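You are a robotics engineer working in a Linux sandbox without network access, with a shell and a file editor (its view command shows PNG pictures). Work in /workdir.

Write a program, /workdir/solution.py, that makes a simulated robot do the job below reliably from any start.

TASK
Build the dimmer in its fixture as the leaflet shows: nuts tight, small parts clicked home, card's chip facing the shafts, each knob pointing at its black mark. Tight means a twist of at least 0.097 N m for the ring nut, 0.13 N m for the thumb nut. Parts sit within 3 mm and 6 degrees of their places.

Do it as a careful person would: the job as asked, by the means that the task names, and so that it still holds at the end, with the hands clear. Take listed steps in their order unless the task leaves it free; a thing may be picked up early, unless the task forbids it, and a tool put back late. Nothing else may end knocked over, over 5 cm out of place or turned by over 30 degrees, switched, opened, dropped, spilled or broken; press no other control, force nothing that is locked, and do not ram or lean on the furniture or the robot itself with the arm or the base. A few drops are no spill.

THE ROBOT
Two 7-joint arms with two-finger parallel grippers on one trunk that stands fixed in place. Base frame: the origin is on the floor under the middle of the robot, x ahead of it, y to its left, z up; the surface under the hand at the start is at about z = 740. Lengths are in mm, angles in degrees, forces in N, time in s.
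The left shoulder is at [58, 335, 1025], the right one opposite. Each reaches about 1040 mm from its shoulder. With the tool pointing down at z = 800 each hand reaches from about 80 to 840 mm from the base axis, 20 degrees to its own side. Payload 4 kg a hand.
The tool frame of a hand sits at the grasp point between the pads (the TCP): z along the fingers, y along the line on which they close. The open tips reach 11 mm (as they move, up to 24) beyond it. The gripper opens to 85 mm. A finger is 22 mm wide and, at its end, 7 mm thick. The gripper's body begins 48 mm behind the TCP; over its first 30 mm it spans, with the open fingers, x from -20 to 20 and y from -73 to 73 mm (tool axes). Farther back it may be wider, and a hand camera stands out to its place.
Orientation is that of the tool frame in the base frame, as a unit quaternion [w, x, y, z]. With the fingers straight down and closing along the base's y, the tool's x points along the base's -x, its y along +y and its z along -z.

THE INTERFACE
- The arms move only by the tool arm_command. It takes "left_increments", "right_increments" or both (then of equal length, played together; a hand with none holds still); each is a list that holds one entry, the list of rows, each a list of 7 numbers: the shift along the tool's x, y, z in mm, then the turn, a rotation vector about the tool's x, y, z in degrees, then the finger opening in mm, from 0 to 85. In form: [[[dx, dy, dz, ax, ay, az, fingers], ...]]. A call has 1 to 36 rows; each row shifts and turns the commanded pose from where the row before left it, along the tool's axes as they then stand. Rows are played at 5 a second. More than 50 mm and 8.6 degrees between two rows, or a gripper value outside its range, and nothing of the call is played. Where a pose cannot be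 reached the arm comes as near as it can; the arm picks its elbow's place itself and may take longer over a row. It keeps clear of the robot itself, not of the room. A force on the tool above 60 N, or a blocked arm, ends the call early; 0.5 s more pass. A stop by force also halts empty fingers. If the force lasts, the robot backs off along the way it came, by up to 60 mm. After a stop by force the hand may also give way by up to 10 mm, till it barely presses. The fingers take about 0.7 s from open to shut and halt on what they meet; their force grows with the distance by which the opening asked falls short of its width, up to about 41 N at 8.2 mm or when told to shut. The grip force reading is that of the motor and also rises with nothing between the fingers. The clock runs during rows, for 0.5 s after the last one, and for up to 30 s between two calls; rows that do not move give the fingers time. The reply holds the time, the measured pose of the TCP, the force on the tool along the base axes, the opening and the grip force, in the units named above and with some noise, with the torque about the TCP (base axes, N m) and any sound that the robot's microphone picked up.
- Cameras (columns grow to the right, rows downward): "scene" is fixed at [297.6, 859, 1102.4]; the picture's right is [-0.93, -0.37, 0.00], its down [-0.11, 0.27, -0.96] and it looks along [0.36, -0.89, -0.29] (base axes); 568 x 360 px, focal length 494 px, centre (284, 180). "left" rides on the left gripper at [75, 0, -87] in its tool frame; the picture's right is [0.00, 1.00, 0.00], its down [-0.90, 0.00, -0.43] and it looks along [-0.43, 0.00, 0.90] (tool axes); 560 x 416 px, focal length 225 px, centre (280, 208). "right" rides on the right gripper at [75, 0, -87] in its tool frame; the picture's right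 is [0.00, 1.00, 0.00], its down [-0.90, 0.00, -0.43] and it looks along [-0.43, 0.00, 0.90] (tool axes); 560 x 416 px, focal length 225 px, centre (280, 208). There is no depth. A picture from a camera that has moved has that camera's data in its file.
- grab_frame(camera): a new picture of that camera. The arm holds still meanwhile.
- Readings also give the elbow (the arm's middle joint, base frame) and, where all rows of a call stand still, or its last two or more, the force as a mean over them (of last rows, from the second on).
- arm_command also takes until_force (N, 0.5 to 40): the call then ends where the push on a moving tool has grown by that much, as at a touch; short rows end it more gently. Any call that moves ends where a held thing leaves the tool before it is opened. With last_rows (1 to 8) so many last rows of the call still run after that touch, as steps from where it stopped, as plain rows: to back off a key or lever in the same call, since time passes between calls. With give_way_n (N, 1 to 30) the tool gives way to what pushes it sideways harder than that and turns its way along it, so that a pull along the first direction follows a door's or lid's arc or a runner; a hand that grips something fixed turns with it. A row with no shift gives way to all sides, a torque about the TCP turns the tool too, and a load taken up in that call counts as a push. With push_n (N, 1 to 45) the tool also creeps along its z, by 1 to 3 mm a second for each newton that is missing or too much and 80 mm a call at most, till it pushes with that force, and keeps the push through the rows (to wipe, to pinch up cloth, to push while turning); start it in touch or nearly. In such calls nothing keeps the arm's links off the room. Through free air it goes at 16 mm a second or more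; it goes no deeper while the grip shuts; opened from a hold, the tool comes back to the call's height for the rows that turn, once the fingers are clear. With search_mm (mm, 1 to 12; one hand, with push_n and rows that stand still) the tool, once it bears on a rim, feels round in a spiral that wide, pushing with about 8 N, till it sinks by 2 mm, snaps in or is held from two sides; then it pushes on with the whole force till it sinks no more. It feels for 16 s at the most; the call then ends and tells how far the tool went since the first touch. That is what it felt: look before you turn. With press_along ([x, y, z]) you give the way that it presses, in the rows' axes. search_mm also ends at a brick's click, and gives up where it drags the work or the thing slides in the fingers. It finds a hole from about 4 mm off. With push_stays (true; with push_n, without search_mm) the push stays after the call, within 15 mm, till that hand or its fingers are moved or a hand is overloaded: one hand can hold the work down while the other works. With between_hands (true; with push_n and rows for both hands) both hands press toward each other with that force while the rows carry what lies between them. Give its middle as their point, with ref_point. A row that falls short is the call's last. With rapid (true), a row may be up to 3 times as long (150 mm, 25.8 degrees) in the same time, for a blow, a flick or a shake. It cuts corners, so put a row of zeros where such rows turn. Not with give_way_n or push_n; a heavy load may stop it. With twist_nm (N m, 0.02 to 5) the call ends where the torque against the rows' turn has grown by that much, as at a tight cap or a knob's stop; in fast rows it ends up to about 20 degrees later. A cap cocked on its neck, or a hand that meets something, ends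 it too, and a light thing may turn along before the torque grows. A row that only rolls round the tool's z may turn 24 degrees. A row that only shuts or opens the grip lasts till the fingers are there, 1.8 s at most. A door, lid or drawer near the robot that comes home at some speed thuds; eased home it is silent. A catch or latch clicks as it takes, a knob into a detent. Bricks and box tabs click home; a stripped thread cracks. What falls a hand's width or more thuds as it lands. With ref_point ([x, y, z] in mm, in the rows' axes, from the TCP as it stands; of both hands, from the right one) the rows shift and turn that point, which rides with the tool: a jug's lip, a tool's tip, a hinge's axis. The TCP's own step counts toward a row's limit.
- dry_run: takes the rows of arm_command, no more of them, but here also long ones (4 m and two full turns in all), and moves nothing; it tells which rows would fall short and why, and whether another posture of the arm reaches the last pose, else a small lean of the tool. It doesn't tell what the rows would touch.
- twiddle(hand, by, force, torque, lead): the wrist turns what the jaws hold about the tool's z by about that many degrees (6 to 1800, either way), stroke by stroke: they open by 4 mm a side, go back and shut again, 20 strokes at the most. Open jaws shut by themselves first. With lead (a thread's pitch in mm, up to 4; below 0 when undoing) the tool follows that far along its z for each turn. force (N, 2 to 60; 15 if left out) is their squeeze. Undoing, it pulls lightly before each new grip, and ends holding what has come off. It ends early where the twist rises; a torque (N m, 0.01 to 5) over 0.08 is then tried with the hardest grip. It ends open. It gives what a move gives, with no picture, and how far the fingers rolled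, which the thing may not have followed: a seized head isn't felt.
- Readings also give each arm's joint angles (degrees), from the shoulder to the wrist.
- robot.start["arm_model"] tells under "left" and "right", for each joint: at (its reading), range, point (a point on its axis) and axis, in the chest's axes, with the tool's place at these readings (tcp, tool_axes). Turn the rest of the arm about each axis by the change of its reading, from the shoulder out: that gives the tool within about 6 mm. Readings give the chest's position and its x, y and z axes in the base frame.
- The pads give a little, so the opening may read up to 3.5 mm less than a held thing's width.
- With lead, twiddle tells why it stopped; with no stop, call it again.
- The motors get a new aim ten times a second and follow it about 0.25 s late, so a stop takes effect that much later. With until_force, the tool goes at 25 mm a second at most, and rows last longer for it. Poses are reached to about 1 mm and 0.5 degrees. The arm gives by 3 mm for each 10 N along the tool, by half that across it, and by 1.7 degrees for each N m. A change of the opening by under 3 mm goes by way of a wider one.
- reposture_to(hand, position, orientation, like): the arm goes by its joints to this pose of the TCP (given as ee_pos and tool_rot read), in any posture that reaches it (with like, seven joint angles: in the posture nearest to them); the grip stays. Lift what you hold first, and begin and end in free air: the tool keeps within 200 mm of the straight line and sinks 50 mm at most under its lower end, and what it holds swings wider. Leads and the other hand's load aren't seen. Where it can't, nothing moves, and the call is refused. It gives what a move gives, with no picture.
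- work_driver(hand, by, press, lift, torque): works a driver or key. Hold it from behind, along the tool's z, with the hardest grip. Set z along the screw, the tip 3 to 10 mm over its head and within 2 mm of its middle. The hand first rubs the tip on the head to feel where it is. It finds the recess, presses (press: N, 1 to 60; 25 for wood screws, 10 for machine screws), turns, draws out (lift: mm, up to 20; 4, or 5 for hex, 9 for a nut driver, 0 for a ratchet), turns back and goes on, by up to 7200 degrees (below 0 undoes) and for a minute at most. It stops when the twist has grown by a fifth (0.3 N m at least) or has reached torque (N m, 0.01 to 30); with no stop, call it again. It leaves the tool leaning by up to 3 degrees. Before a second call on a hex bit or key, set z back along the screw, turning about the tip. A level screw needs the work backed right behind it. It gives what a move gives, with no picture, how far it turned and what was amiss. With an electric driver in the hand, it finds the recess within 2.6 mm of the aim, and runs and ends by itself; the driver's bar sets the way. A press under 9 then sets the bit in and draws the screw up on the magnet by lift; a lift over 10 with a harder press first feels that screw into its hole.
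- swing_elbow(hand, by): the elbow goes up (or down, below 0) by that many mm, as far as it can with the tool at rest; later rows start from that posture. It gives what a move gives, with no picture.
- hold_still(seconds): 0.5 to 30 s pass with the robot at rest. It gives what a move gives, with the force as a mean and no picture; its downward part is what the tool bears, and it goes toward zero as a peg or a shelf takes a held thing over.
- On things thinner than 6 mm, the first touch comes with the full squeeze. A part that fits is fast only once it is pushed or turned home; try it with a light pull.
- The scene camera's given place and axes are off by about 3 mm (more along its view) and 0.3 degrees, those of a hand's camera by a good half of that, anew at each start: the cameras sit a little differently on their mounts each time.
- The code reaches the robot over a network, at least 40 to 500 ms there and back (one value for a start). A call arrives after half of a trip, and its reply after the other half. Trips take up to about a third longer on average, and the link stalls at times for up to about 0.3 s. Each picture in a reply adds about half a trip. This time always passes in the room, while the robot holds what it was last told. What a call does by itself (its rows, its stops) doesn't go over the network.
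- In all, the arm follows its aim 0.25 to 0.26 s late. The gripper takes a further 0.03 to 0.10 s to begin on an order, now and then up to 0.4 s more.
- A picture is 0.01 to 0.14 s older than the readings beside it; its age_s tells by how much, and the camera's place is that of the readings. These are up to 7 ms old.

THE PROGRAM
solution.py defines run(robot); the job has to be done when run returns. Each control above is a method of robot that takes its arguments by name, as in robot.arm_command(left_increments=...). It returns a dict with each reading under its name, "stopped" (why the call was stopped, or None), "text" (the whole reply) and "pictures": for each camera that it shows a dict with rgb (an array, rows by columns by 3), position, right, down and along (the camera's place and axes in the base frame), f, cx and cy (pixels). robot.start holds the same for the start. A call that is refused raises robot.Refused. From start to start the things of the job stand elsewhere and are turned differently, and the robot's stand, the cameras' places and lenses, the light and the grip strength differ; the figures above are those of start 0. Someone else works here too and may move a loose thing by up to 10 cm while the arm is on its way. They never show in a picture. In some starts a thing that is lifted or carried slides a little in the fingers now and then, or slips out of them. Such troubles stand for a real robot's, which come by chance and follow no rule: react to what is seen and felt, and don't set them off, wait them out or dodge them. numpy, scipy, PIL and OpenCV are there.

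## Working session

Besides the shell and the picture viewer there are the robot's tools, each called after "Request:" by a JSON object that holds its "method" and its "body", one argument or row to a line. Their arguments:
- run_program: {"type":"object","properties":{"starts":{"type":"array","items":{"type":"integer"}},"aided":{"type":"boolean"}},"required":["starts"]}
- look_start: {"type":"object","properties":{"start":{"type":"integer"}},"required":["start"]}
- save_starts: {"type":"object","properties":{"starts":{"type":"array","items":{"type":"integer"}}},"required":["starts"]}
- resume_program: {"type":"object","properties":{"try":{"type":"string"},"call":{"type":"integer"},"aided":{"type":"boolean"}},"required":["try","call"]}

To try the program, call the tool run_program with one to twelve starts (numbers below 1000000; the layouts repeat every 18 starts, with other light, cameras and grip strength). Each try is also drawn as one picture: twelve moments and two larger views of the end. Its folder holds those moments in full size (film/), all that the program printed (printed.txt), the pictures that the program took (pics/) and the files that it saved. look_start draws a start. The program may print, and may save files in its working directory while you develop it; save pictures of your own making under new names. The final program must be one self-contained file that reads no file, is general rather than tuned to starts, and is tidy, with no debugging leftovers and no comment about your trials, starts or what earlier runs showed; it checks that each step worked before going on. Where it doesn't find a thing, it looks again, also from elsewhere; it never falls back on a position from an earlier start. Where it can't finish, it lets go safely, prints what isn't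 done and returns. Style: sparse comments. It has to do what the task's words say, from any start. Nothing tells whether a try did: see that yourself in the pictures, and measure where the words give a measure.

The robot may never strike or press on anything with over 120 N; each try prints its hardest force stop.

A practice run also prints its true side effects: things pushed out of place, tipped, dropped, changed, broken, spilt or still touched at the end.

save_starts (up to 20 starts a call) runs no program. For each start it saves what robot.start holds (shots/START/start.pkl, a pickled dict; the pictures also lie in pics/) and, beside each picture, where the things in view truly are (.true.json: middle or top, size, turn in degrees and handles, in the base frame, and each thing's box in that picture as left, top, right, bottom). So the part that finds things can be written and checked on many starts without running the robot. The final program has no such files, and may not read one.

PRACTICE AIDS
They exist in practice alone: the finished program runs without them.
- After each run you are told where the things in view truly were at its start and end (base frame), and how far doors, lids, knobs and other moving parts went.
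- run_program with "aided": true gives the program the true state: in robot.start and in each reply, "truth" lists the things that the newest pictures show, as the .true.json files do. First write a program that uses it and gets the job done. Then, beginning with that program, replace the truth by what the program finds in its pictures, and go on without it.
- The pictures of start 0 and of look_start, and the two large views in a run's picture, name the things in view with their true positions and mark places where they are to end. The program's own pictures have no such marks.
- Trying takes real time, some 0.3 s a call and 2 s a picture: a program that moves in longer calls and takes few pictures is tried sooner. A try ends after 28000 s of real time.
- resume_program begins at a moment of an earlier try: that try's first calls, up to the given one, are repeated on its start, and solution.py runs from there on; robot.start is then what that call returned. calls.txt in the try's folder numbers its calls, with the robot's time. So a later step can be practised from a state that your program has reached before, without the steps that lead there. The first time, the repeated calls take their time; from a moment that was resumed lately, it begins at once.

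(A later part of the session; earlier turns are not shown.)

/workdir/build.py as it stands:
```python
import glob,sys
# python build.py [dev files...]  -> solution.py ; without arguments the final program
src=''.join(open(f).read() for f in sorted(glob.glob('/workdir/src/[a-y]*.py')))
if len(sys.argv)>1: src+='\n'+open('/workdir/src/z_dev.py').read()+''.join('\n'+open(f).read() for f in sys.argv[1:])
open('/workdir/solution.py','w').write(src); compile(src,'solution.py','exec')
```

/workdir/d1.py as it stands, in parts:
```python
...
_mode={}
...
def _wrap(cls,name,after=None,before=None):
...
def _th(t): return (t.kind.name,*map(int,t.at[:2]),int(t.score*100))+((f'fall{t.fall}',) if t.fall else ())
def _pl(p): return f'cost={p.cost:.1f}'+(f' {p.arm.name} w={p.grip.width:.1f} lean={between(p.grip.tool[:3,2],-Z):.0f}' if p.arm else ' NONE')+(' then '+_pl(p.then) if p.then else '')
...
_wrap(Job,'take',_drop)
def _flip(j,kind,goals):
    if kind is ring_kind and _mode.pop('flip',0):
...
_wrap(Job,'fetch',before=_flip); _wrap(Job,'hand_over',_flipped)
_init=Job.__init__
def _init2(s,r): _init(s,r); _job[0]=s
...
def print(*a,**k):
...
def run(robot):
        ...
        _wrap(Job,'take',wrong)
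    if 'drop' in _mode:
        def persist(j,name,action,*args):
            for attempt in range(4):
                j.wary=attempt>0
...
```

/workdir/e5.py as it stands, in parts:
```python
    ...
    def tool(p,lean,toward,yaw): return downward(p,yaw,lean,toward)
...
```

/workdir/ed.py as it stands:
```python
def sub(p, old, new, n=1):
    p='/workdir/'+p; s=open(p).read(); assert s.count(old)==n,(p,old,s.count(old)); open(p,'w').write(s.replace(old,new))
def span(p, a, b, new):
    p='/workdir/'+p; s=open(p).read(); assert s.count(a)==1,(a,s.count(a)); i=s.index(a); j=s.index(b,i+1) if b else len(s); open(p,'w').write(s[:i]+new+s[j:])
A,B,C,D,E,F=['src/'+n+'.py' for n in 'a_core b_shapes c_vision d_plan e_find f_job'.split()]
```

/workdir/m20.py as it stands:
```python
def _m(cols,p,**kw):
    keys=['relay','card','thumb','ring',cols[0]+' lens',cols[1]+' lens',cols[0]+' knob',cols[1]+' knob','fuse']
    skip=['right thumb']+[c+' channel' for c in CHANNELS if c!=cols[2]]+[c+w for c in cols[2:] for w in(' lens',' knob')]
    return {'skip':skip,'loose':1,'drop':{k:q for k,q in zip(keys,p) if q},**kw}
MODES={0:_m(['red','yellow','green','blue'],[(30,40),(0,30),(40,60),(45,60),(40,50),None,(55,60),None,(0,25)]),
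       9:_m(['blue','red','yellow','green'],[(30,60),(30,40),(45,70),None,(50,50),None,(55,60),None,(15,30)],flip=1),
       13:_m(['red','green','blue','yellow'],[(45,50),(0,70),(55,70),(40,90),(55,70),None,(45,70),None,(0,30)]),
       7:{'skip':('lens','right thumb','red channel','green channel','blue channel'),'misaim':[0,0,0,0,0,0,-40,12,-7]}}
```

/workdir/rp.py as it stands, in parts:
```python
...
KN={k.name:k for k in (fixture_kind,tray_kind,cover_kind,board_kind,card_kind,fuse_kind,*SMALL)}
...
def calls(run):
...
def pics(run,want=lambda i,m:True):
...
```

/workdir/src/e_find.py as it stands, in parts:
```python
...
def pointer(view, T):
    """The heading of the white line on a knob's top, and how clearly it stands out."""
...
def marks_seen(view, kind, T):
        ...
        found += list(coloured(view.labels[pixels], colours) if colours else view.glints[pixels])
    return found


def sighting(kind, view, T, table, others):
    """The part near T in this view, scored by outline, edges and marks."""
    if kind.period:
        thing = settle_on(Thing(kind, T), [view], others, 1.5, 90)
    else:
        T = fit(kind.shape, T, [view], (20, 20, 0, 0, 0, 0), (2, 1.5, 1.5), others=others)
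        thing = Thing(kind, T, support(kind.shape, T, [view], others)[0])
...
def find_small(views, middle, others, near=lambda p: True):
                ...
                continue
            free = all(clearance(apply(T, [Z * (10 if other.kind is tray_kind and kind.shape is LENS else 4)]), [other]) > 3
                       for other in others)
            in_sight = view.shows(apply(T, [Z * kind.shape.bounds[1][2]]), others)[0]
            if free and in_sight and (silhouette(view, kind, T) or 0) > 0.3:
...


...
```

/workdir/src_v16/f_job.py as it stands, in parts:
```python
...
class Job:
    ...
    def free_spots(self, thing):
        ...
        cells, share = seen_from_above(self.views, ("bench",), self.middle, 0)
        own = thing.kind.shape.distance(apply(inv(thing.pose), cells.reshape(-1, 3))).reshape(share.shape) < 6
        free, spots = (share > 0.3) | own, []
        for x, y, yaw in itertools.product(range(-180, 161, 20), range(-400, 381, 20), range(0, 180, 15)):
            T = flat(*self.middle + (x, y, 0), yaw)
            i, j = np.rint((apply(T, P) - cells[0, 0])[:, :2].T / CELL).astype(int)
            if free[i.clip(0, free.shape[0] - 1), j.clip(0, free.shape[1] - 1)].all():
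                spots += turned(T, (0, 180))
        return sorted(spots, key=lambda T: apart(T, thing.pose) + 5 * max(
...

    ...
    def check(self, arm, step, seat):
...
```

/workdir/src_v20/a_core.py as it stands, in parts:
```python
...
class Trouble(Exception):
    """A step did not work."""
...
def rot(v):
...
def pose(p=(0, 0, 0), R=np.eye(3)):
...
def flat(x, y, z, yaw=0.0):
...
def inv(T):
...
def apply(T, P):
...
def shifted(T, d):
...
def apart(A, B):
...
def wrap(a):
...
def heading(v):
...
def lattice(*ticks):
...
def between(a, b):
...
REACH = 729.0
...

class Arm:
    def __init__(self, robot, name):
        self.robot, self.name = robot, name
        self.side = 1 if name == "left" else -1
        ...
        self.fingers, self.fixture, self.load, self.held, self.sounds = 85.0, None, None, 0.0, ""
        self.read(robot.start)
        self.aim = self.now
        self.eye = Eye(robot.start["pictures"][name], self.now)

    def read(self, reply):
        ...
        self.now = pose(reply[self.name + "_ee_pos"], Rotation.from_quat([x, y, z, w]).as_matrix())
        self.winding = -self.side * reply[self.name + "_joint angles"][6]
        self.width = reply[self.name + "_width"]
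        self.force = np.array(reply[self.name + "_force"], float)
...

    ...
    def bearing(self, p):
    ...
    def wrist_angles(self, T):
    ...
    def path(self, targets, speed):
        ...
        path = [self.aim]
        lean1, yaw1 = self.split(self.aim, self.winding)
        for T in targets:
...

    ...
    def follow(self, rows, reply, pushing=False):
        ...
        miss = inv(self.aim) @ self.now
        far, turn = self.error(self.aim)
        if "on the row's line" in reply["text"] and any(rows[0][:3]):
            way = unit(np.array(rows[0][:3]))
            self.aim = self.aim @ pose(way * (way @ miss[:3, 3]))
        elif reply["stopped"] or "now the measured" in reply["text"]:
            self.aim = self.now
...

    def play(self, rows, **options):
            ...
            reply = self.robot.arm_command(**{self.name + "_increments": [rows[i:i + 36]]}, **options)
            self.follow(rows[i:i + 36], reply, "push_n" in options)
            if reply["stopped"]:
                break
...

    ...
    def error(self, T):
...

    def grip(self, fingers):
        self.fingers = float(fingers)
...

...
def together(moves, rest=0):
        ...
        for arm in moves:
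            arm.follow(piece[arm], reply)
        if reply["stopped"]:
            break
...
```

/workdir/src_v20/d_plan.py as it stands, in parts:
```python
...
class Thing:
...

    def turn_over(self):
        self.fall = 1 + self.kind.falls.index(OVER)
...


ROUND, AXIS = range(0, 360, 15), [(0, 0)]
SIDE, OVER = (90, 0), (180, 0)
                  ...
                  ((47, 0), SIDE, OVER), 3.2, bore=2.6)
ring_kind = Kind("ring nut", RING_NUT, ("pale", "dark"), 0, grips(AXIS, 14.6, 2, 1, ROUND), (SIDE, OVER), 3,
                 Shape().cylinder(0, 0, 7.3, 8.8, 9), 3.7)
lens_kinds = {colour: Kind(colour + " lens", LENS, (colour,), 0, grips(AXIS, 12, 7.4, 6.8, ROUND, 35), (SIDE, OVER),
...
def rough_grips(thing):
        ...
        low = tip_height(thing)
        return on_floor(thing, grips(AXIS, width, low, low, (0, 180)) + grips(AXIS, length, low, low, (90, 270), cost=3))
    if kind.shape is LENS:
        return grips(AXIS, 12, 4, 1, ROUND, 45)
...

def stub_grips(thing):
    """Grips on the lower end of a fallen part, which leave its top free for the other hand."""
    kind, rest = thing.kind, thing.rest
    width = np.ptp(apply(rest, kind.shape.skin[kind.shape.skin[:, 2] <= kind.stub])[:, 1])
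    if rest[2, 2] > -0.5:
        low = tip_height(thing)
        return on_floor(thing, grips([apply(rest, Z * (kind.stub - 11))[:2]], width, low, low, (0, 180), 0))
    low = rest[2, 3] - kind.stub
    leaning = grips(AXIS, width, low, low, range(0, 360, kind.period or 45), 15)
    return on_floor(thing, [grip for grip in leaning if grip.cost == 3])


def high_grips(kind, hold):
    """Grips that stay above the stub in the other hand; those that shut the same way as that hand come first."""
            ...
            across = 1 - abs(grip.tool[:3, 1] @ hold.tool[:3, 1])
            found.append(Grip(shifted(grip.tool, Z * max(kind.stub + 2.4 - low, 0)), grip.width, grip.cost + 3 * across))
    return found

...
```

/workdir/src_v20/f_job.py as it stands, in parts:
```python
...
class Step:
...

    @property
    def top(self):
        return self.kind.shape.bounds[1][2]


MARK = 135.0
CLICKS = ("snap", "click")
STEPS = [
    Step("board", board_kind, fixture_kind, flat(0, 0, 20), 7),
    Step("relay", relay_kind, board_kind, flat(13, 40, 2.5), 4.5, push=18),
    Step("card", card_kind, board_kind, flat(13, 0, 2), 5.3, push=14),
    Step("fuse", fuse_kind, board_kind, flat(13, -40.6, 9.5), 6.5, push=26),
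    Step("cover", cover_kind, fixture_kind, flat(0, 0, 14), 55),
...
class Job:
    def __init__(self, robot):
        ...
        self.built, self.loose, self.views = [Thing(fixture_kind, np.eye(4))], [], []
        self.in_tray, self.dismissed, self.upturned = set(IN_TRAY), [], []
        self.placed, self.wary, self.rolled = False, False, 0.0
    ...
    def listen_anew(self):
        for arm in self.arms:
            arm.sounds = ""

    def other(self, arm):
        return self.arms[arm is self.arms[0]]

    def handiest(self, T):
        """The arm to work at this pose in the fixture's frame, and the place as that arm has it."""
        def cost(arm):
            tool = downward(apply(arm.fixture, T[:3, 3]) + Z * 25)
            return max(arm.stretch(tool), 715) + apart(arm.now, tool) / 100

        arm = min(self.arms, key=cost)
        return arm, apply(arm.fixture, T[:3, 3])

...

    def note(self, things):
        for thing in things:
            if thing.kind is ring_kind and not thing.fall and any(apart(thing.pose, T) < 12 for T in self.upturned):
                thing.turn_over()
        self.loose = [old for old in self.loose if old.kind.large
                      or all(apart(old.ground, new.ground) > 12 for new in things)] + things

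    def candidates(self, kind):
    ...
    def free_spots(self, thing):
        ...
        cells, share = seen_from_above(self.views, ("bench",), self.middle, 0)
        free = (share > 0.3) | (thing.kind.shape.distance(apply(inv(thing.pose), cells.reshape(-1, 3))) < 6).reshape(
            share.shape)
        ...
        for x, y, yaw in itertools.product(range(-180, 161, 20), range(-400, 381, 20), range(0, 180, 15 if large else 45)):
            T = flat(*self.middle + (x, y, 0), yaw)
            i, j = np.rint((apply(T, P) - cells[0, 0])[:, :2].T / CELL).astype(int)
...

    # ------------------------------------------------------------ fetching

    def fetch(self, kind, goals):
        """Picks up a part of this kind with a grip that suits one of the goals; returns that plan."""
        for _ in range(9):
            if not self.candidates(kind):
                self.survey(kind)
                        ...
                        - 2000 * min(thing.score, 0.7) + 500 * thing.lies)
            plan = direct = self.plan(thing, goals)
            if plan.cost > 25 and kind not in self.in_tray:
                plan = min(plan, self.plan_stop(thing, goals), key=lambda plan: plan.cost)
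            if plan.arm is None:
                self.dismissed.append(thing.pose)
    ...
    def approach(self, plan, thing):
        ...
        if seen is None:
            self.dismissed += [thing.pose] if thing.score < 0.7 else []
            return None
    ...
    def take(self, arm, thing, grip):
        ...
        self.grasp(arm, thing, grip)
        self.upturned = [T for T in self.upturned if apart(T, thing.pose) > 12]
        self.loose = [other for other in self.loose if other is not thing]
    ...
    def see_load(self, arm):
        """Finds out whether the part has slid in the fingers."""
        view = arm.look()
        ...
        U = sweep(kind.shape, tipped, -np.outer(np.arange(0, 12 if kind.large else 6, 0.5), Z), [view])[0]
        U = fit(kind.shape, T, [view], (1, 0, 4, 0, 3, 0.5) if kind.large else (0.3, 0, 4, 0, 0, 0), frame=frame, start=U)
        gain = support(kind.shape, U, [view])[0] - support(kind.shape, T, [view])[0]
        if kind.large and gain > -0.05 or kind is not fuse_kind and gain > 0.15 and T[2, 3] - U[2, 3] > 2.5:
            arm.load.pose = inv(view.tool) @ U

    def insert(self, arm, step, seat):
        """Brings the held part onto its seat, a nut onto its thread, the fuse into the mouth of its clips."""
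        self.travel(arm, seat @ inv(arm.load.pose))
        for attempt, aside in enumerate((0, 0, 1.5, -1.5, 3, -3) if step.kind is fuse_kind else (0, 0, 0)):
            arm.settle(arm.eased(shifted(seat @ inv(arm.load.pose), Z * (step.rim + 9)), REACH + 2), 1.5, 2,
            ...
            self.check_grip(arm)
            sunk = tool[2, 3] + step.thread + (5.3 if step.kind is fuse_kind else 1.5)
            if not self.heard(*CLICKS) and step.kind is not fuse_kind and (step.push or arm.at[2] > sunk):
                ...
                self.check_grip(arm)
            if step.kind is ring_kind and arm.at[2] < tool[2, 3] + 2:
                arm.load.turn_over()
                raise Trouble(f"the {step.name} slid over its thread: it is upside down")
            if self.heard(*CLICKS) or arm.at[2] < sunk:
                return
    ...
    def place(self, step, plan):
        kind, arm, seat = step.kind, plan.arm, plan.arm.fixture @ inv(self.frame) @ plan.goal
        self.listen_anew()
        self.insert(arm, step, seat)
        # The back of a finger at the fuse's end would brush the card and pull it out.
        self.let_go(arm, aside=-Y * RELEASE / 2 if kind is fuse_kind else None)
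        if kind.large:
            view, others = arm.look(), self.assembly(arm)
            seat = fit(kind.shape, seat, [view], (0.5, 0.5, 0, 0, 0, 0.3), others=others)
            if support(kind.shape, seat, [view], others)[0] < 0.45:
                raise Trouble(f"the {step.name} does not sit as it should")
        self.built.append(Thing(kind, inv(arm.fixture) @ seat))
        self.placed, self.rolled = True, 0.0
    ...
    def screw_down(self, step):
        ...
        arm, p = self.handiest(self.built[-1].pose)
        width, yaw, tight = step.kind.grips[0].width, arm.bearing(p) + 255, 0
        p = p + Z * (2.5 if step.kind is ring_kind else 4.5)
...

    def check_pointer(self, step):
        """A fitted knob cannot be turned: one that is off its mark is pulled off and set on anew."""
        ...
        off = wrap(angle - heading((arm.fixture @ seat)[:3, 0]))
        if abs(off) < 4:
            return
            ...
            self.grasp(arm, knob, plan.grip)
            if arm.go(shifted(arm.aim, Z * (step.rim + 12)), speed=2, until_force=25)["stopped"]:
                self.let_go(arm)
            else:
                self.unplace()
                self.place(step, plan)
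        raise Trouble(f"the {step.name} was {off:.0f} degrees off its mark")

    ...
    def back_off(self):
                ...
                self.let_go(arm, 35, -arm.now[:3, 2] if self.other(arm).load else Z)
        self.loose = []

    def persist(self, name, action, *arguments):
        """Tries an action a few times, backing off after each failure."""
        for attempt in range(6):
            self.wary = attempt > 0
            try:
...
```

```bash
cd /workdir && python - <<'E'
from ed import *
# ---- arms: falling short, home posture
sub(A,'''        self.read(robot.start)
        self.aim = self.now
''','''        self.read(robot.start)
        self.aim, self.cramped = self.now, False
''')
sub(A,'''        self.winding = -self.side * reply[self.name + "_joint angles"][6]
''','''        self.joints = reply[self.name + "_joint angles"]
''')
sub(A,'''self.split(self.aim, self.winding)''','''self.split(self.aim, -self.side * self.joints[6])''')
sub(A,'''        far, turn = self.error(self.aim)
        if "on the row's line"''','''        far, turn = self.error(self.aim)
        self.cramped |= f"{self.name} hand out of reach" in reply["text"] and far + turn > 6 or self.joints[5] < -30
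        if "on the row's line"''')
sub(A,'''elif reply["stopped"] or "now the measured" in reply["text"]:''','''elif cut_short(reply) or "now the measured" in reply["text"]:''')
sub(A,'''            self.follow(rows[i:i + 36], reply, "push_n" in options)
            if reply["stopped"]:''','''            self.follow(rows[i:i + 36], reply, "push_n" in options)
            if cut_short(reply):''')
sub(A,'''            arm.follow(piece[arm], reply)
        if reply["stopped"]:''','''            arm.follow(piece[arm], reply)
        if cut_short(reply):''')
sub(A,'''

class Arm:''','''

def cut_short(reply):
    return reply["stopped"] or "out of reach" in reply["text"]


class Arm:''')
sub(A,'''    def grip(self, fingers):''','''    def go_home(self):
        """Rises, and takes the posture that the arm had at the start."""
        position, orientation, like = (self.robot.start[f"{self.name}_{key}"]
                                       for key in ("ee_pos", "tool_rot", "joint angles"))
        self.go(self.eased(shifted(self.aim, Z * (position[2] - self.at[2]))), speed=20, rest=2)
        self.cramped = False
        self.read(self.robot.reposture_to(hand=self.name, position=position, orientation=orientation, like=like))
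        self.aim = self.now

    def grip(self, fingers):''')

# ---- grips
span(D,'def stub_grips(thing):','def high_grips','''def stub_grips(thing):
    """Grips on the lower end of a part on its side, which leave its top free for the other hand."""
    kind, rest, low = thing.kind, thing.rest, tip_height(thing)
    width = np.ptp(apply(rest, kind.shape.skin[kind.shape.skin[:, 2] <= kind.stub])[:, 1])
    return on_floor(thing, grips([apply(rest, Z * (kind.stub - 11))[:2]], width, low, low, (0, 180), 0))


def corner_grips(thing):
    """Grips with a corner of the finger tips, from which the hand can swing over to the other side."""
    return on_floor(thing, grips(AXIS, np.ptp(apply(thing.rest, thing.kind.shape.skin)[:, 1]), 3, 1, (0, 180), 35))


''')
span(D,'    def turn_over(self):','ROUND, AXIS','''    @property
    def tips(self):
        """Whether it has to be tipped on the bench, as there is too little of it for two hands."""
        return self.rest[2, 2] < -0.5 or self.lies and self.kind is ring_kind

    def turn_over(self):
        """Swaps its ends."""
        self.pose = self.pose @ self.kind.rests[-1]
        self.fall = self.kind.nearest_fall(self.pose)


''')
sub(D,'''        return found


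@dataclasses.dataclass(eq=False)
class Thing:''','''        return found

    def nearest_fall(self, T):
        return int(np.argmin([between(rest[:3, 2], Z) ** 2 / 90 - between(T[:3, 2], Z) * between(rest[:3, 2], Z) / 45
                              for rest in self.rests]))


@dataclasses.dataclass(eq=False)
class Thing:''')
E
grep -n "fall" src/f_job.py
```

```text
187:                self.note(self.fallen(wanted, seen, lambda p: on_bench(p, self.middle)))
193:    def fallen(self, kind, views, near):
201:        return find_fallen(kind, views, self.middle, self.large(arm), vacant)
205:            if thing.kind is ring_kind and not thing.fall and any(apart(thing.pose, T) < 12 for T in self.upturned):
248:        sure = seen and seen.score > 0.7 and apart(seen.pose, thing.pose) < 12 and not thing.fall and not self.wary
251:            self.note(self.fallen(kind, [view, *self.look_round(arm, (seen or thing).at)], near))
313:        fall = thing.fall if thing.lies else 0
315:            there = Thing(thing.kind, spot @ thing.kind.rests[fall], fall=fall)
364:        if abs(seen.pose[2, 2]) > 0.9 and kind.period < 360 and (seen.fall or kind.shape is not KNOB):
390:        arm.load = Thing(thing.kind, pose(miss) @ inv(grip.tool), fall=thing.fall if thing.lies else 0)
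419:        thing, others = Thing(arm.load.kind, arm.now @ arm.load.pose, fall=arm.load.fall), self.obstacles()
420:        slotted = thing.kind is card_kind and not thing.fall
435:        self.loose.append(Thing(arm.load.kind, T, fall=arm.load.fall))
```

```bash
cd /workdir && python - <<'E'
from ed import *
span(D,'    def nearest_fall(self, T):','@dataclasses.dataclass(eq=False)\nclass Thing','''    def at_rest(self, T, floor):
        """The part as it comes to lie when it is let go in the pose T."""
        fall = int(np.argmax([rest[2, :3] @ T[2, :3] for rest in self.rests]))
        ground = T @ inv(self.rests[fall])
        return Thing(self, flat(*ground[:2, 3], floor, heading(ground[:3, 0])) @ self.rests[fall], fall=fall)


''')
span(D,'''    @property
    def tips(self):''','ROUND, AXIS','''    @property
    def inverted(self):
        return self.rest[2, 2] < -0.5

    def turn_over(self):
        """Swaps the ends of a part that stands or lies on its side."""
        self.fall = self.fall if self.lies else 1 + self.kind.falls.index(OVER)
        self.pose = self.pose @ pose(Z * self.kind.shape.bounds[1][2], rot(X * 180))


''')
sub(D,'''        return on_floor(thing, grips(AXIS, width, low, low, (0, 180)) + grips(AXIS, length, low, low, (90, 270), cost=3))
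''','''        across, along = grips(AXIS, width, low, low, (0, 180)), grips(AXIS, length, low, low, (90, 270), cost=3)
        return on_floor(thing, across + along)
''')
sub(D,'''            found.append(Grip(shifted(grip.tool, Z * max(kind.stub + 2.4 - low, 0)), grip.width, grip.cost + 3 * across))
''','''            tool = shifted(grip.tool, Z * max(kind.stub + 2.4 - low, 0))
            found.append(Grip(tool, grip.width, grip.cost + 3 * across))
''')
sub(D,'''grips(AXIS, 14.6, 2, 1, ROUND), (SIDE, OVER), 3,
                 Shape().cylinder(0, 0, 7.3, 8.8, 9), 3.7)''','''grips(AXIS, 14.6, 2, 1, ROUND), (SIDE, OVER),
                 face=Shape().cylinder(0, 0, 7.3, 8.8, 9), bore=3.7)''')
sub(E,'''            free = all(clearance(apply(T, [Z * (10 if other.kind is tray_kind and kind.shape is LENS else 4)]), [other]) > 3
                       for other in others)
''','''            heights = [10 if other.kind is tray_kind and kind.shape is LENS else 4 for other in others]
            free = all(clearance(apply(T, [Z * height]), [other]) > 3 for height, other in zip(heights, others))
''')
# ---- job
sub(F,'self.in_tray, self.dismissed, self.upturned = set(IN_TRAY), [], []','self.in_tray, self.dismissed, self.fallen_rings = set(IN_TRAY), [], []')
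span(F,'    def note(self, things):','        self.loose = [old','''    def note(self, things):
        """Takes up what was seen. A ring nut's ends look alike, so which is which is remembered."""
        for ring in [thing for thing in things if thing.kind is ring_kind]:
            if any(apart(ring.pose, T) < 25 and ring.pose[:3, 2] @ T[:3, 2] < -0.5 for T in self.fallen_rings):
                ring.turn_over()
            self.fallen_rings += [ring.pose] if ring.lies else []
''')
sub(F,'self.upturned = [T for T in self.upturned if apart(T, thing.pose) > 12]','self.fallen_rings = [T for T in self.fallen_rings if apart(T, thing.pose) > 25]')
sub(F,'''        self.loose.append(Thing(arm.load.kind, T, fall=arm.load.fall))
        self.upturned += [T] if T[2, 2] < -0.9 else []
''','''        self.note([arm.load.kind.at_rest(T, self.middle[2])])
''')
span(F,'''        free = (share > 0.3) |''','''            T = flat(*self.middle + (x, y, 0), yaw)''','''        own = thing.kind.shape.distance(apply(inv(thing.pose), cells.reshape(-1, 3))).reshape(share.shape) < 6
        free, spots, large = (share > 0.3) | own, [], thing.kind.large
        for other in self.loose:
            if other is not thing and not other.kind.large:
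                free &= np.linalg.norm(cells - other.at, axis=2) > 14
        for x, y, yaw in lattice(range(-180, 161, 20), range(-400, 381, 20), range(0, 180, 15 if large else 45)):
''')
sub(F,'''    # ------------------------------------------------------------ fetching
''','''    def plan_tipping(self, thing):
        """A plan for letting the part go nearly a quarter turn closer to upright, or else for moving it."""
        here, spots, best = self.obstacles(thing), list(self.free_spots(thing))[:32], Plan()
        starts = turned(thing.pose, range(0, 360, thing.kind.period or 45)) if thing.inverted else [thing.pose]
        for turn, above, choices in ((75, 6, corner_grips(thing)), (0, 0, rough_grips(thing))):
            end = pose(R=rot(Y * -turn)) @ thing.rest
            end = shifted(end, Z * (above - apply(end, thing.kind.shape.skin)[:, 2].min()))
            for T in starts if best.cost > 30 else ():
                plan = choose(self.arms, choices, T, [spot @ end for spot in spots], here, here)
                if plan.cost < best.cost:
                    best, thing.pose = plan, T
        return best

    # ------------------------------------------------------------ fetching
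''')
sub(F,'''        for _ in range(9):
            if not self.candidates(kind):''','''        for _ in range(12):
            if not self.candidates(kind):''')
sub(F,'''            plan = direct = self.plan(thing, goals)
            if plan.cost > 25 and kind not in self.in_tray:
                plan = min(plan, self.plan_stop(thing, goals), key=lambda plan: plan.cost)
''','''            if thing.inverted or thing.lies and not kind.stub:
                plan, direct = self.plan_tipping(thing), None
            else:
                plan = direct = self.plan(thing, goals)
                if plan.cost > 25 and kind not in self.in_tray:
                    plan = min(plan, self.plan_stop(thing, goals), key=lambda plan: plan.cost)
''')
sub(F,'self.dismissed += [thing.pose] if thing.score < 0.7 else []','self.dismissed += [thing.pose] if thing.score < 0.7 or self.wary and kind not in IN_TRAY else []')
sub(F,'''        U = fit(kind.shape, T, [view], (1, 0, 4, 0, 3, 0.5) if kind.large else (0.3, 0, 4, 0, 0, 0), frame=frame, start=U)
''','''        loose = (1, 0, 4, 0, 3, 0.5) if kind.large else (0.3, 0, 4, 0, 0, 0)
        U = fit(kind.shape, T, [view], loose, frame=frame, start=U)
''')
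sub(F,'''            arm.load.pose = inv(view.tool) @ U
''','''            arm.load.pose = inv(view.tool) @ U
        if kind.shape is KNOB:
            angle, clearly = pointer(view, view.tool @ arm.load.pose)
            if clearly > 0.2 and abs(wrap(angle - heading(T[:3, 0]))) > 3.5:
                raise Trouble(f"the {kind.name} points another way than it did")
''')
sub(F,'"""Finds out whether the part has slid in the fingers."""','"""Finds out whether the part has slid or turned in the fingers."""')
sub(F,'''            if step.kind is ring_kind and arm.at[2] < tool[2, 3] + 2:
                arm.load.turn_over()
                raise Trouble(f"the {step.name} slid over its thread: it is upside down")
''','')
sub(F,'''            sunk = tool[2, 3] + step.thread''','''            if step.kind is ring_kind and not attempt and arm.at[2] < tool[2, 3] + 2:
                arm.load.turn_over()
                raise Trouble(f"the {step.name} slid over its thread: it is upside down")
            sunk = tool[2, 3] + step.thread''')
span(F,'        width, yaw, tight = step.kind.grips[0].width','    def check_pointer','''        width, yaw, full = step.kind.grips[0].width, arm.bearing(p) + 255, 360 * step.thread / step.pitch
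        p, stiff, stops = p + Z * (2.5 if step.kind is ring_kind else 4.5), False, 0
        self.travel(arm, arm.eased(arm.over(p + Z * 45, yaw, width)), width + SPARE)
        for stroke in range(12):
            up = max(step.thread - step.pitch * self.rolled / 360, 1.0)
            arm.settle(arm.over(p + Z * up, yaw, width), 0.7, 3, fingers=width + SPARE, speed=5, until_force=5)
            if arm.reply["stopped"]:
                raise Trouble(f"the fingers did not get round the {step.name}")
            if not stroke:
                margin = float(np.clip(arm.grip(0)[arm.name + "_grasp_force"] / 22, 1.25, 1.5))
                if abs(arm.width - width) > 2:
                    self.unplace()
                    raise Trouble(f"the {step.name} is not on its thread")
                arm.grip(width + SPARE)
            crossed = stiff and self.rolled < 0.7 * full
            way, turn = (-1, 150) if crossed else (1, 60 if stiff else 900 if self.rolled < full + 360 else 360)
            reply = arm.read(self.robot.twiddle(hand=arm.name, by=way * turn, lead=way * step.pitch,
                                                torque=step.torque * margin))
            arm.aim, arm.fingers = arm.now, min(arm.width, 85)
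            self.rolled += way * abs(reply["fingers rolled"])
            stiff = not crossed and any(words in (reply["stopped"] or "") for words in ("torque asked", "too hard"))
            if stiff:
                stops += 1
            elif self.rolled < full:
                stops = 0
            else:
                margin = max(margin - 0.05, 1.1)  # weak fingers slip before the twist gets that high
            if stops > 1:
                return self.let_go(arm)
        raise Trouble(f"the {step.name} did not come tight")

''')
sub(F,'        if abs(off) < 4:','        if abs(off) < 4.8:')
sub(F,'''            if arm.go(shifted(arm.aim, Z * (step.rim + 12)), speed=2, until_force=25)["stopped"]:
                self.let_go(arm)
            else:
                self.unplace()
                self.place(step, plan)
''','''            self.listen_anew()
            arm.go(shifted(arm.aim, Z * 8), speed=2, until_force=25, rest=2)
            if self.heard("pop"):
                self.unplace()
                arm.go(shifted(arm.aim, Z * (step.rim + 4)), speed=2)
                self.place(step, plan)
            else:
                arm.go(knob.pose @ plan.grip.tool, speed=1.5, until_force=15, rest=2)
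                self.let_go(arm)
''')
span(F,'''        for arm in self.arms:
            if arm.load and arm.width < 1.2:''','''        self.loose = []

    def persist''','''        for arm in self.arms:
            if arm.load and arm.grip(0)[arm.name + "_width"] < 1.2:
                arm.load = None
        for arm in sorted(self.arms, key=lambda arm: arm.load is not None):
            if arm.load:
                arm.held = arm.width
                arm.go(arm.eased(shifted(arm.aim, Z * 5), REACH + 2), speed=4)
            elif arm.at[2] < self.middle[2] + 110 or self.other(arm).load:
                self.let_go(arm, 35, -arm.now[:3, 2] if self.other(arm).load else Z)
            if arm.cramped:
                arm.go_home()
            if arm.load:
                self.set_aside(arm)
''')
sub(F,'for attempt in range(6):\n            self.wary','for attempt in range(8):\n            self.wary')
E
python build.py && python lint.py
```

```text
unused local i in together
unused local xx in edges
unused local xy in edges
unused local yy in edges
unused local steep in edges
unused local T in support
unused local others in support
unused local shape in fit
unused local others in fit
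unused local T in turned
unused local thing in on_floor
unused local chart in slab_guesses
unused local face in slab_guesses
unused local near in find_large
unused local x in floor_under
unused local y in floor_under
unused local p in lambda
unused local kind in find_fallen
unused local middle in find_fallen
unused local near in find_fallen
undefined self in top
undefined thing in top
unused local arm in assembly
unused local thing in obstacles
unused local slotted in set_aside
unused globals {'MARK', 'DOME', 'run'}
attrs on own objects not defined set()
long 1082 153
```

```bash
cd /workdir && sed -n 1082p solution.py; head -30 t48.py; echo ----; head -30 t49.py
```

```text
        slope, aside = np.polyfit(radii, aside + (weight * across).sum(1) / weight.sum(1), 1, w=np.minimum(weight.max(1), np.median(weight.max(1))) ** 2)
from rp import *
k=relay_kind
for run in sys.argv[1:]:
    out=[]
    for v in pics(run,lambda i,m:m['caller'][-1]=='look_closely'):
        t=true(v,k,v.tool[:3,3])
        if t is None or np.linalg.norm(np.array(t['centre'])[:2]-v.tool[:2,3])>45 or t['centre'][2]>765: continue
        c=np.array(t['centre']); near=lambda p:np.linalg.norm(p[:2]-c[:2])<20
        s=[x for x in find_small([v],v.F[:3,3],v.large,near) if x.kind is k]
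        if not s: out.append((t['tilt'],None)); continue
        T=s[0].pose
        u=np.rint(v.project(apply(T,grid(12,1)+Z*13))).astype(int)
        out.append((t['tilt'],round(float(s[0].score),2),int(v.glints[u[:,1],u[:,0]].sum()),float(np.linalg.norm(s[0].at[:2]-c[:2]).round(1))))
    print(run,out)
----
from rp import *
k=fuse_kind
for run in sys.argv[1:]:
    out=[]
    for v in pics(run,lambda i,m:m['caller'][-1] in('look_closely','look_round')):
        tr=[t for t in v.loose if t.kind is tray_kind]
        if not tr: continue
        T=tr[0].pose@IN_TRAY[k]
        if apart(T,v.tool)>50 or len(out)>5: continue
        T=settle_on(tr[0],[v],v.built).pose@IN_TRAY[k]
        t=true(v,k,v.tool[:3,3]); c=np.array(t['centre']) if t else np.zeros(3)
        U,s=sweep(FUSE,[T],lattice(np.arange(-8,8,.5),[0],[0]),[v])
        U=fit(FUSE,U,[v],(5,5,0,0,0,5))
        out.append(f"{v.i} {'in' if np.linalg.norm(c-T[:3,3])<3 else 'on' if np.linalg.norm(c-T[:3,3])<10 else 'out'} sup {support(FUSE,T,[v])[0]:.2f} best {s:.2f} {support(FUSE,U,[v])[0]:.2f} dx {(U-T)[0,3]:.1f}")
    print(run,*out,sep=' | ')
```

```bash
cd /workdir && python - <<'E'
from ed import *
sub(E,"""        slope, aside = np.polyfit(radii, aside + (weight * across).sum(1) / weight.sum(1), 1, w=np.minimum(weight.max(1), np.median(weight.max(1))) ** 2)
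""","""        trust = np.minimum(weight.max(1), np.median(weight.max(1))) ** 2
        slope, aside = np.polyfit(radii, aside + (weight * across).sum(1) / weight.sum(1), 1, w=trust)
""")
E
cat > t54.py <<'E'
from rp import *
import sys,types
def job_at(run,nbuilt):
    start=next(calls(run))[2]; j=Job(types.SimpleNamespace(start=start)); V=[]
    for v in pics(run,lambda i,m:m['fixture'] is not None):
        for a in j.arms:
            if a.name==v.meta['arm']: a.fixture=v.F
        if 'survey' in v.caller and len(V)<4: V.append(v)
        if len(v.built)>=nbuilt and len(V)>=4: break
    j.middle=v.F[:3,3]; j.views=V; j.built=[Thing(KN[k],T) for k,T in v.meta['built']]; j.loose=v.loose
    return j
if __name__=='__main__':
  rng=np.random.default_rng(1)
  for run in sys.argv[1:]:
    j=job_at(run,7); print(run,j.middle)
    for kind,fall in [(ring_kind,2),(ring_kind,2),(ring_kind,1),(ring_kind,1),(ring_kind,1),(thumb_kind,3),(relay_kind,3),(lens_kinds['red'],2),(knob_kinds['red'],2)]:
        while 1:
            G=flat(*j.middle+(rng.uniform(-150,80),rng.uniform(-250,250),0),rng.uniform(0,360))
            if clearance(G[None,:3,3]+Z*3,j.obstacles(),20)>12: break
        th=Thing(kind,G@kind.rests[fall],fall=fall); t0=time.time(); p=j.plan_tipping(th); s=f'{kind.name} {fall} at {(G[:2,3]-j.middle[:2]).round()} {time.time()-t0:.1f}s cost {p.cost:.1f}'
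        if p.arm:
            a,b=th.pose@p.grip.tool,p.goal@p.grip.tool; low=apply(b,gripper(round(p.grip.width)).skin)[:,2].min()-j.middle[2]
            s+=f' {p.arm.name} lean {between(a[:3,2],-Z):.0f}->{between(b[:3,2],-Z):.0f} drop {6-low:.1f} to {(p.goal[:2,3]-j.middle[:2]).round()} wrist {np.round(p.arm.wrist_angles(a)[:2])} {np.round(p.arm.wrist_angles(b)[:2])} rest {kind.at_rest(p.goal,0).fall}'
        print('  ',s)
E
python t54.py 020_start16 020_start3 020_start10
```

```text
020_start16 [589.07 -59.79 739.91]
   ring nut 2 at [-32. 225.] 1.9s cost 2.6 left lean 0->75 drop 6.3 to [-126.  -26.] wrist [44. -6.] [106. 138.] rest 1
   ring nut 2 at [ 68. -94.] 3.6s cost 8.3 right lean 15->60 drop 1.6 to [-114. -126.] wrist [91. -3.] [ 92. 147.] rest 1
   ring nut 1 at [-144.  127.] 0.9s cost 4.2 left lean 5->70 drop 5.2 to [-126.  -26.] wrist [  33. -103.] [102. 140.] rest 0
   ring nut 1 at [-74. 144.] 1.1s cost 6.5 left lean 5->70 drop 5.2 to [-126.  -26.] wrist [ 36. 148.] [102. 140.] rest 0
   ring nut 1 at [-103. -119.] 0.9s cost 4.0 right lean 20->55 drop 6.9 to [-120.  -52.] wrist [ 27. 100.] [99. 23.] rest 0
   thumb nut 3 at [-86.  -7.] 4.0s cost 2.1 left lean 0->75 drop 5.0 to [-128.  -28.] wrist [54. 90.] [106. 138.] rest 2
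   relay 3 at [ 71. 112.] 1.1s cost 2.2 left lean 0->75 drop 6.0 to [-132.  -32.] wrist [65. 46.] [106. 138.] rest 1
   red lens 2 at [-141.   14.] 7.7s cost 3.2 left lean 5->70 drop 4.8 to [-132.  -32.] wrist [48. 79.] [102. 140.] rest 1
   red knob 2 at [-136.   71.] 3.5s cost 2.1 left lean 0->75 drop 3.8 to [-132.  -32.] wrist [42. 91.] [106. 138.] rest 1
020_start3 [739.79  -9.67 740.5 ]
   ring nut 2 at [-116.  160.] 3.4s cost 3.8 left lean 0->75 drop 6.3 to [-120. -151.] wrist [ 54. -41.] [  60. -146.] rest 1
   ring nut 2 at [-106. -209.] 2.0s cost 2.3 right lean 0->75 drop 6.3 to [-120. -169.] wrist [52. 61.] [ 79. 145.] rest 1
   ring nut 1 at [ 48. 188.] 0.5s cost 4.8 left lean 20->55 drop 6.9 to [-128.   40.] wrist [38. 14.] [ 57. -18.] rest 0
   ring nut 1 at [ -87. -246.] 0.7s cost 4.2 right lean 20->55 drop 6.9 to [-160. -192.] wrist [29. 62.] [97. 35.] rest 0
   ring nut 1 at [ 16. 168.] 1.0s cost 4.5 left lean 20->55 drop 6.9 to [-128.   40.] wrist [ 61. -77.] [ 57. -18.] rest 0
   thumb nut 3 at [  72. -175.] 1.8s cost 4.3 right lean 20->55 drop 3.1 to [-160. -188.] wrist [47. 32.] [97. 35.] rest 2
   relay 3 at [-144.   87.] 1.2s cost 3.5 right lean 0->75 drop 6.0 to [-120. -177.] wrist [ 68. 108.] [ 79. 145.] rest 1
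   red lens 2 at [ 40. 193.] 2.1s cost 4.5 left lean 20->55 drop 6.5 to [-137.   40.] wrist [ 66. -77.] [ 57. -18.] rest 1
   red knob 2 at [-94. 134.] 2.9s cost 3.7 left lean 0->75 drop 3.8 to [-120. -143.] wrist [ 58. -76.] [  60. -146.] rest 1
020_start10 [640.63 -60.37 739.63]
   ring nut 2 at [-112.  -62.] 4.6s cost 4.2 right lean 20->55 drop 4.3 to [-126.  -94.] wrist [ 45. 109.] [70. 16.] rest 1
   ring nut 2 at [   9. -161.] 3.0s cost 4.9 right lean 20->55 drop 4.3 to [-120.   -9.] wrist [  65. -123.] [ 47. -26.] rest 1
   ring nut 1 at [-149. -119.] 1.0s cost 4.9 right lean 20->55 drop 6.9 to [-120.   -8.] wrist [  31. -124.] [ 47. -26.] rest 0
   ring nut 1 at [-71.  22.] 1.3s cost 3.1 left lean 0->0 drop 5.0 to [-120.  116.] wrist [59. 25.] [45. 44.] rest 1
   ring nut 1 at [  79. -128.] 0.8s cost 4.5 right lean 20->55 drop 6.9 to [-120.   -8.] wrist [  82. -117.] [ 47. -26.] rest 0
   thumb nut 3 at [-133. -121.] 4.0s cost 4.0 right lean 20->55 drop 3.1 to [-100.  -88.] wrist [ 32. 102.] [100.  31.] rest 2
   relay 3 at [-15. 170.] 1.4s cost 5.3 left lean 5->5 drop 5.0 to [-120.  120.] wrist [47. 26.] [39. 51.] rest 3
   red lens 2 at [-66. -26.] 4.5s cost 5.0 right lean 20->55 drop 6.5 to [-120.  -17.] wrist [ 28. -83.] [ 47. -26.] rest 1
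   red knob 2 at [-125. -148.] 3.9s cost 4.2 right lean 20->55 drop 2.0 to [-100.  -83.] wrist [ 39. 110.] [100.  31.] rest 1
```

```bash
cd /workdir && python - <<'E'
from ed import *
span(D,'def corner_grips(thing):','def high_grips','''def corner_grips(thing):
    """Leaning grips with a corner of the finger tips, from which the hand can swing over to the other side."""
    width = np.ptp(apply(thing.rest, thing.kind.shape.skin)[:, 1])
    leaning = [grip for grip in grips(AXIS, width, 3, 1, (0, 180), 35) if between(grip.tool[:3, 2], -Z) > 22]
    return on_floor(thing, leaning)


''')
sub(F,'((75, 6, corner_grips(thing))','((75, 7, corner_grips(thing))')
E
sed -i 's/drop {6-low/drop {7-low/' t54.py; python t54.py 020_start16 020_start3 020_start10 020_start4
```

```text
020_start16 [589.07 -59.79 739.91]
   ring nut 2 at [-32. 225.] 1.5s cost 7.6 left lean 25->50 drop 3.4 to [-126.  -86.] wrist [86. -8.] [ 94. 130.] rest 1
   ring nut 2 at [ 68. -94.] 1.3s cost 9.2 right lean 25->50 drop 3.4 to [-126.  -54.] wrist [102. 141.] [67. 18.] rest 1
   ring nut 1 at [-144.  127.] 0.6s cost 6.7 left lean 25->50 drop 6.0 to [-120.    8.] wrist [ 35. 135.] [36. 20.] rest 0
   ring nut 1 at [-74. 144.] 0.6s cost 7.9 right lean 25->50 drop 6.0 to [-120.   -8.] wrist [  84. -134.] [ 40. -20.] rest 0
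   ring nut 1 at [-103. -119.] 0.5s cost 5.2 right lean 25->50 drop 6.0 to [-120.  -52.] wrist [ 28. 113.] [94. 23.] rest 0
   thumb nut 3 at [-86.  -7.] 1.9s cost 5.0 right lean 25->50 drop 2.1 to [-120.  -48.] wrist [21. 96.] [94. 23.] rest 2
   relay 3 at [ 71. 112.] 0.6s cost 5.4 left lean 25->50 drop 3.1 to [-120.   17.] wrist [39. 88.] [36. 21.] rest 1
   red lens 2 at [-141.   14.] 2.0s cost 5.1 left lean 25->50 drop 5.6 to [-100.  143.] wrist [ 30. -96.] [ 98. -27.] rest 1
   red knob 2 at [-136.   71.] 1.8s cost 5.0 left lean 25->50 drop 0.9 to [-100.  143.] wrist [  25. -100.] [ 98. -27.] rest 1
020_start3 [739.79  -9.67 740.5 ]
   ring nut 2 at [-116.  160.] 1.7s cost 5.6 left lean 25->50 drop 3.4 to [-129.   40.] wrist [ 29. -82.] [ 50. -25.] rest 1
   ring nut 2 at [-106. -209.] 1.3s cost 5.0 right lean 25->50 drop 3.4 to [-120. -151.] wrist [44. 99.] [102.  45.] rest 1
   ring nut 1 at [ 48. 188.] 0.5s cost 5.8 left lean 25->50 drop 6.0 to [-128.   40.] wrist [29. 20.] [ 50. -24.] rest 0
   ring nut 1 at [ -87. -246.] 0.5s cost 5.2 right lean 25->50 drop 6.0 to [-120. -152.] wrist [25. 76.] [102.  44.] rest 0
   ring nut 1 at [ 16. 168.] 0.5s cost 5.5 left lean 25->50 drop 6.0 to [-128.   40.] wrist [ 58. -83.] [ 50. -24.] rest 0
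   thumb nut 3 at [  72. -175.] 0.8s cost 5.2 right lean 25->50 drop 2.1 to [-120. -112.] wrist [ 71. -83.] [ 54. -49.] rest 2
   relay 3 at [-144.   87.] 0.6s cost 6.2 right lean 25->50 drop 3.1 to [-120. -117.] wrist [  59. -102.] [ 54. -49.] rest 1
   red lens 2 at [ 40. 193.] 1.0s cost 5.5 left lean 25->50 drop 5.6 to [-137.   40.] wrist [ 63. -82.] [ 50. -24.] rest 1
   red knob 2 at [-94. 134.] 1.2s cost 5.4 left lean 25->50 drop 0.9 to [-137.   40.] wrist [  58. -105.] [ 50. -25.] rest 1
020_start10 [640.63 -60.37 739.63]
   ring nut 2 at [-112.  -62.] 1.9s cost 5.4 right lean 25->50 drop 3.4 to [-126. -154.] wrist [ 48. 116.] [63. 13.] rest 1
   ring nut 2 at [   9. -161.] 1.2s cost 5.2 right lean 25->50 drop 3.4 to [-100.  -91.] wrist [ 57. 108.] [95. 31.] rest 1
   ring nut 1 at [-149. -119.] 0.5s cost 6.5 left lean 25->50 drop 6.0 to [-120.  112.] wrist [28. 69.] [108. -35.] rest 0
   ring nut 1 at [-71.  22.] 0.8s cost 3.1 left lean 0->0 drop 6.0 to [-120.  116.] wrist [59. 25.] [45. 44.] rest 1
   ring nut 1 at [  79. -128.] 0.5s cost 5.6 right lean 25->50 drop 6.0 to [-120.   -8.] wrist [  86. -118.] [ 43. -31.] rest 0
   thumb nut 3 at [-133. -121.] 1.6s cost 5.2 right lean 25->50 drop 2.1 to [-100.  -88.] wrist [ 34. 113.] [95. 31.] rest 2
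   relay 3 at [-15. 170.] 1.1s cost 5.3 left lean 5->5 drop 6.0 to [-120.  120.] wrist [47. 26.] [39. 51.] rest 3
   red lens 2 at [-66. -26.] 1.8s cost 5.5 right lean 25->50 drop 5.6 to [-120.  -17.] wrist [  27. -103.] [ 43. -31.] rest 1
   red knob 2 at [-125. -148.] 1.7s cost 5.4 right lean 25->50 drop 0.9 to [-100.  -83.] wrist [ 41. 118.] [95. 31.] rest 1
020_start4 [690.19  -9.61 739.86]
   ring nut 2 at [-78. -93.] 1.5s cost 5.1 right lean 25->50 drop 3.4 to [-120. -251.] wrist [29. 81.] [85. 31.] rest 1
   ring nut 2 at [ 73. 137.] 1.2s cost 5.4 left lean 25->50 drop 3.4 to [-100.  109.] wrist [40. 66.] [50. 44.] rest 1
   ring nut 1 at [ 72. -49.] 0.5s cost 5.1 right lean 10->10 drop 6.0 to [-120. -264.] wrist [ 64. -10.] [ 27. -34.] rest 1
   ring nut 1 at [-79. -52.] 0.6s cost 10.7 right lean 25->50 drop 6.0 to [-106. -234.] wrist [ 95. 139.] [61. 21.] rest 0
   ring nut 1 at [-104.  244.] 0.6s cost 14.5 left lean 25->50 drop 6.0 to [-80. 228.] wrist [ 66. -41.] [  60. -134.] rest 0
   thumb nut 3 at [-67.  71.] 1.5s cost 5.4 left lean 25->50 drop 2.1 to [-100.  112.] wrist [29. 87.] [50. 44.] rest 2
   relay 3 at [-62.   2.] 0.9s cost 6.6 right lean 30->45 drop 3.0 to [-128. -268.] wrist [ 27. -96.] [108.  21.] rest 1
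   red lens 2 at [-36. 236.] 1.3s cost 5.1 left lean 25->50 drop 5.6 to [-140.  163.] wrist [ 42. -94.] [ 94. -32.] rest 1
   red knob 2 at [  58. -242.] 3.0s cost 12.4 right lean 15->15 drop 6.0 to [-100. -240.] wrist [41.  7.] [24. 38.] rest 2
```

```bash
cd /workdir && python - <<'E'
s=open('d1.py').read()
a=s.index('def _flip(j,kind,goals):'); b=s.index('_init=Job.__init__')
s=s[:a]+'''def _tip(j,thing):
    here,spots,best=j.obstacles(thing),list(j.free_spots(Thing(thing.kind,thing.ground@thing.kind.rests[1],fall=1)))[:32],Plan()
    end=pose(R=rot(Y*(80 if thing.rest[2,2]<.9 else 75)))@(thing.kind.rests[1+thing.kind.falls.index(SIDE)] if thing.fall else thing.rest); end=shifted(end,Z*(7-apply(end,thing.kind.shape.skin)[:,2].min()))
    for T in [thing.pose] if thing.fall else turned(thing.pose,range(0,360,thing.kind.period or 45)):
        plan=choose(j.arms,corner_grips(thing) if thing.lies or not thing.fall else on_floor(thing,grips(AXIS,17.4,3,1,(0,180),45)),T,[s@end for s in spots],here,here)
        if plan.cost<best.cost: best,thing.pose=plan,T
    say('>> DEV tip',_th(thing),_pl(best))
    seen=j.approach(best,thing)
    if seen is None: return
    if not seen.fall: seen.pose=flat(*seen.at,heading(thing.pose[:3,0]))
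    j.take(best.arm,seen,best.grip); j.put_down(best.arm,best.goal); return 1
def _invert(j,kind,goals):
    key=[k for k in _mode.get('invert',[]) if k in kind.name]
    if not key: return
    _mode['invert'].remove(key[0]); n=0; at=None
    try:
        for _ in range(6):
            if not j.candidates(kind): j.survey(kind)
            thing=min(j.candidates(kind),key=lambda t:apart(t.pose,goals[0] if at is None else at))
            if thing.inverted or n==(1 if 'side' in _mode and key[0] in _mode['side'] else 2): break
            if kind.shape is KNOB and not thing.fall: thing.pose=flat(*thing.at,0); _a=j.approach; j.approach=lambda p,t:(j.travel(p.arm,p.arm.eased(shifted(t.pose@p.grip.tool,Z*45)),45),j.look_closely(p.arm,t))[1]
            if _tip(j,thing): n+=1; at=j.loose[-1].pose
            j.__dict__.pop('approach',None)
    except Exception: say('>> DEV failed',_tb.format_exc()[-300:]); j.__dict__.pop('approach',None)
    j.back_off(); j.fallen_rings=[]; say('>> DEV done')
    if at is not None: _near[0]=at
_near=[None]
_cand=Job.candidates
def _cand2(j,kind):
    c=_cand(j,kind)
    return ([t for t in c if apart(t.pose,_near[0])<40] or c) if _near[0] is not None else c
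Job.candidates=_cand2
_wrap(Job,'fetch',lambda *a:_near.__setitem__(0,None),_invert)
_wrap(Job,'plan_tipping',lambda r,b,dt,j,t: say('>> TIP plan',f'{dt:.0f}s',_pl(r),r.arm and six(r.goal)))
_wrap(Arm,'go_home',lambda r,b,dt,a: say('>> HOME',a.name,a.joints))
'''+s[b:]
s=s.replace("for attempt in range(4):","for attempt in range(6):").replace("if 'drop' in _mode:","if 'drop' in _mode or 'invert' in _mode:")
open('d1.py','w').write(s)
open('m21.py','w').write('''def _m(cols,p,**kw):
    keys=['relay','card','thumb','ring',cols[0]+' lens',cols[1]+' lens',cols[0]+' knob',cols[1]+' knob','fuse']
    skip=['right thumb']+[c+' channel' for c in CHANNELS if c!=cols[2]]+[c+w for c in cols[2:] for w in(' lens',' knob')]
    return {'skip':skip,'loose':1,'drop':{k:q for k,q in zip(keys,p) if q},**kw}
_S=['card','fuse','right thumb','lens','green channel','blue channel','green knob','blue knob']
MODES={0:{'skip':_S,'loose':1,'invert':['relay','thumb','ring','ring','red knob']},
       3:{'skip':_S,'loose':1,'invert':['relay','thumb','ring','ring','yellow knob']},
       9:{'skip':_S+['relay'],'loose':1,'invert':['ring','ring','red knob'],'side':['ring']},
       13:_m(['red','green','blue','yellow'],[None,None,(55,70),(40,90),(55,70),None,(45,70),None,None]),
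       7:{'skip':('lens','relay','card','fuse','right thumb','red channel','green channel','blue channel'),'misaim':[0,0,0,0,0,0,0,0,-40,0,12,0,-5]}}
''')
E
python build.py d1.py m21.py
```

```text
(no output)
```

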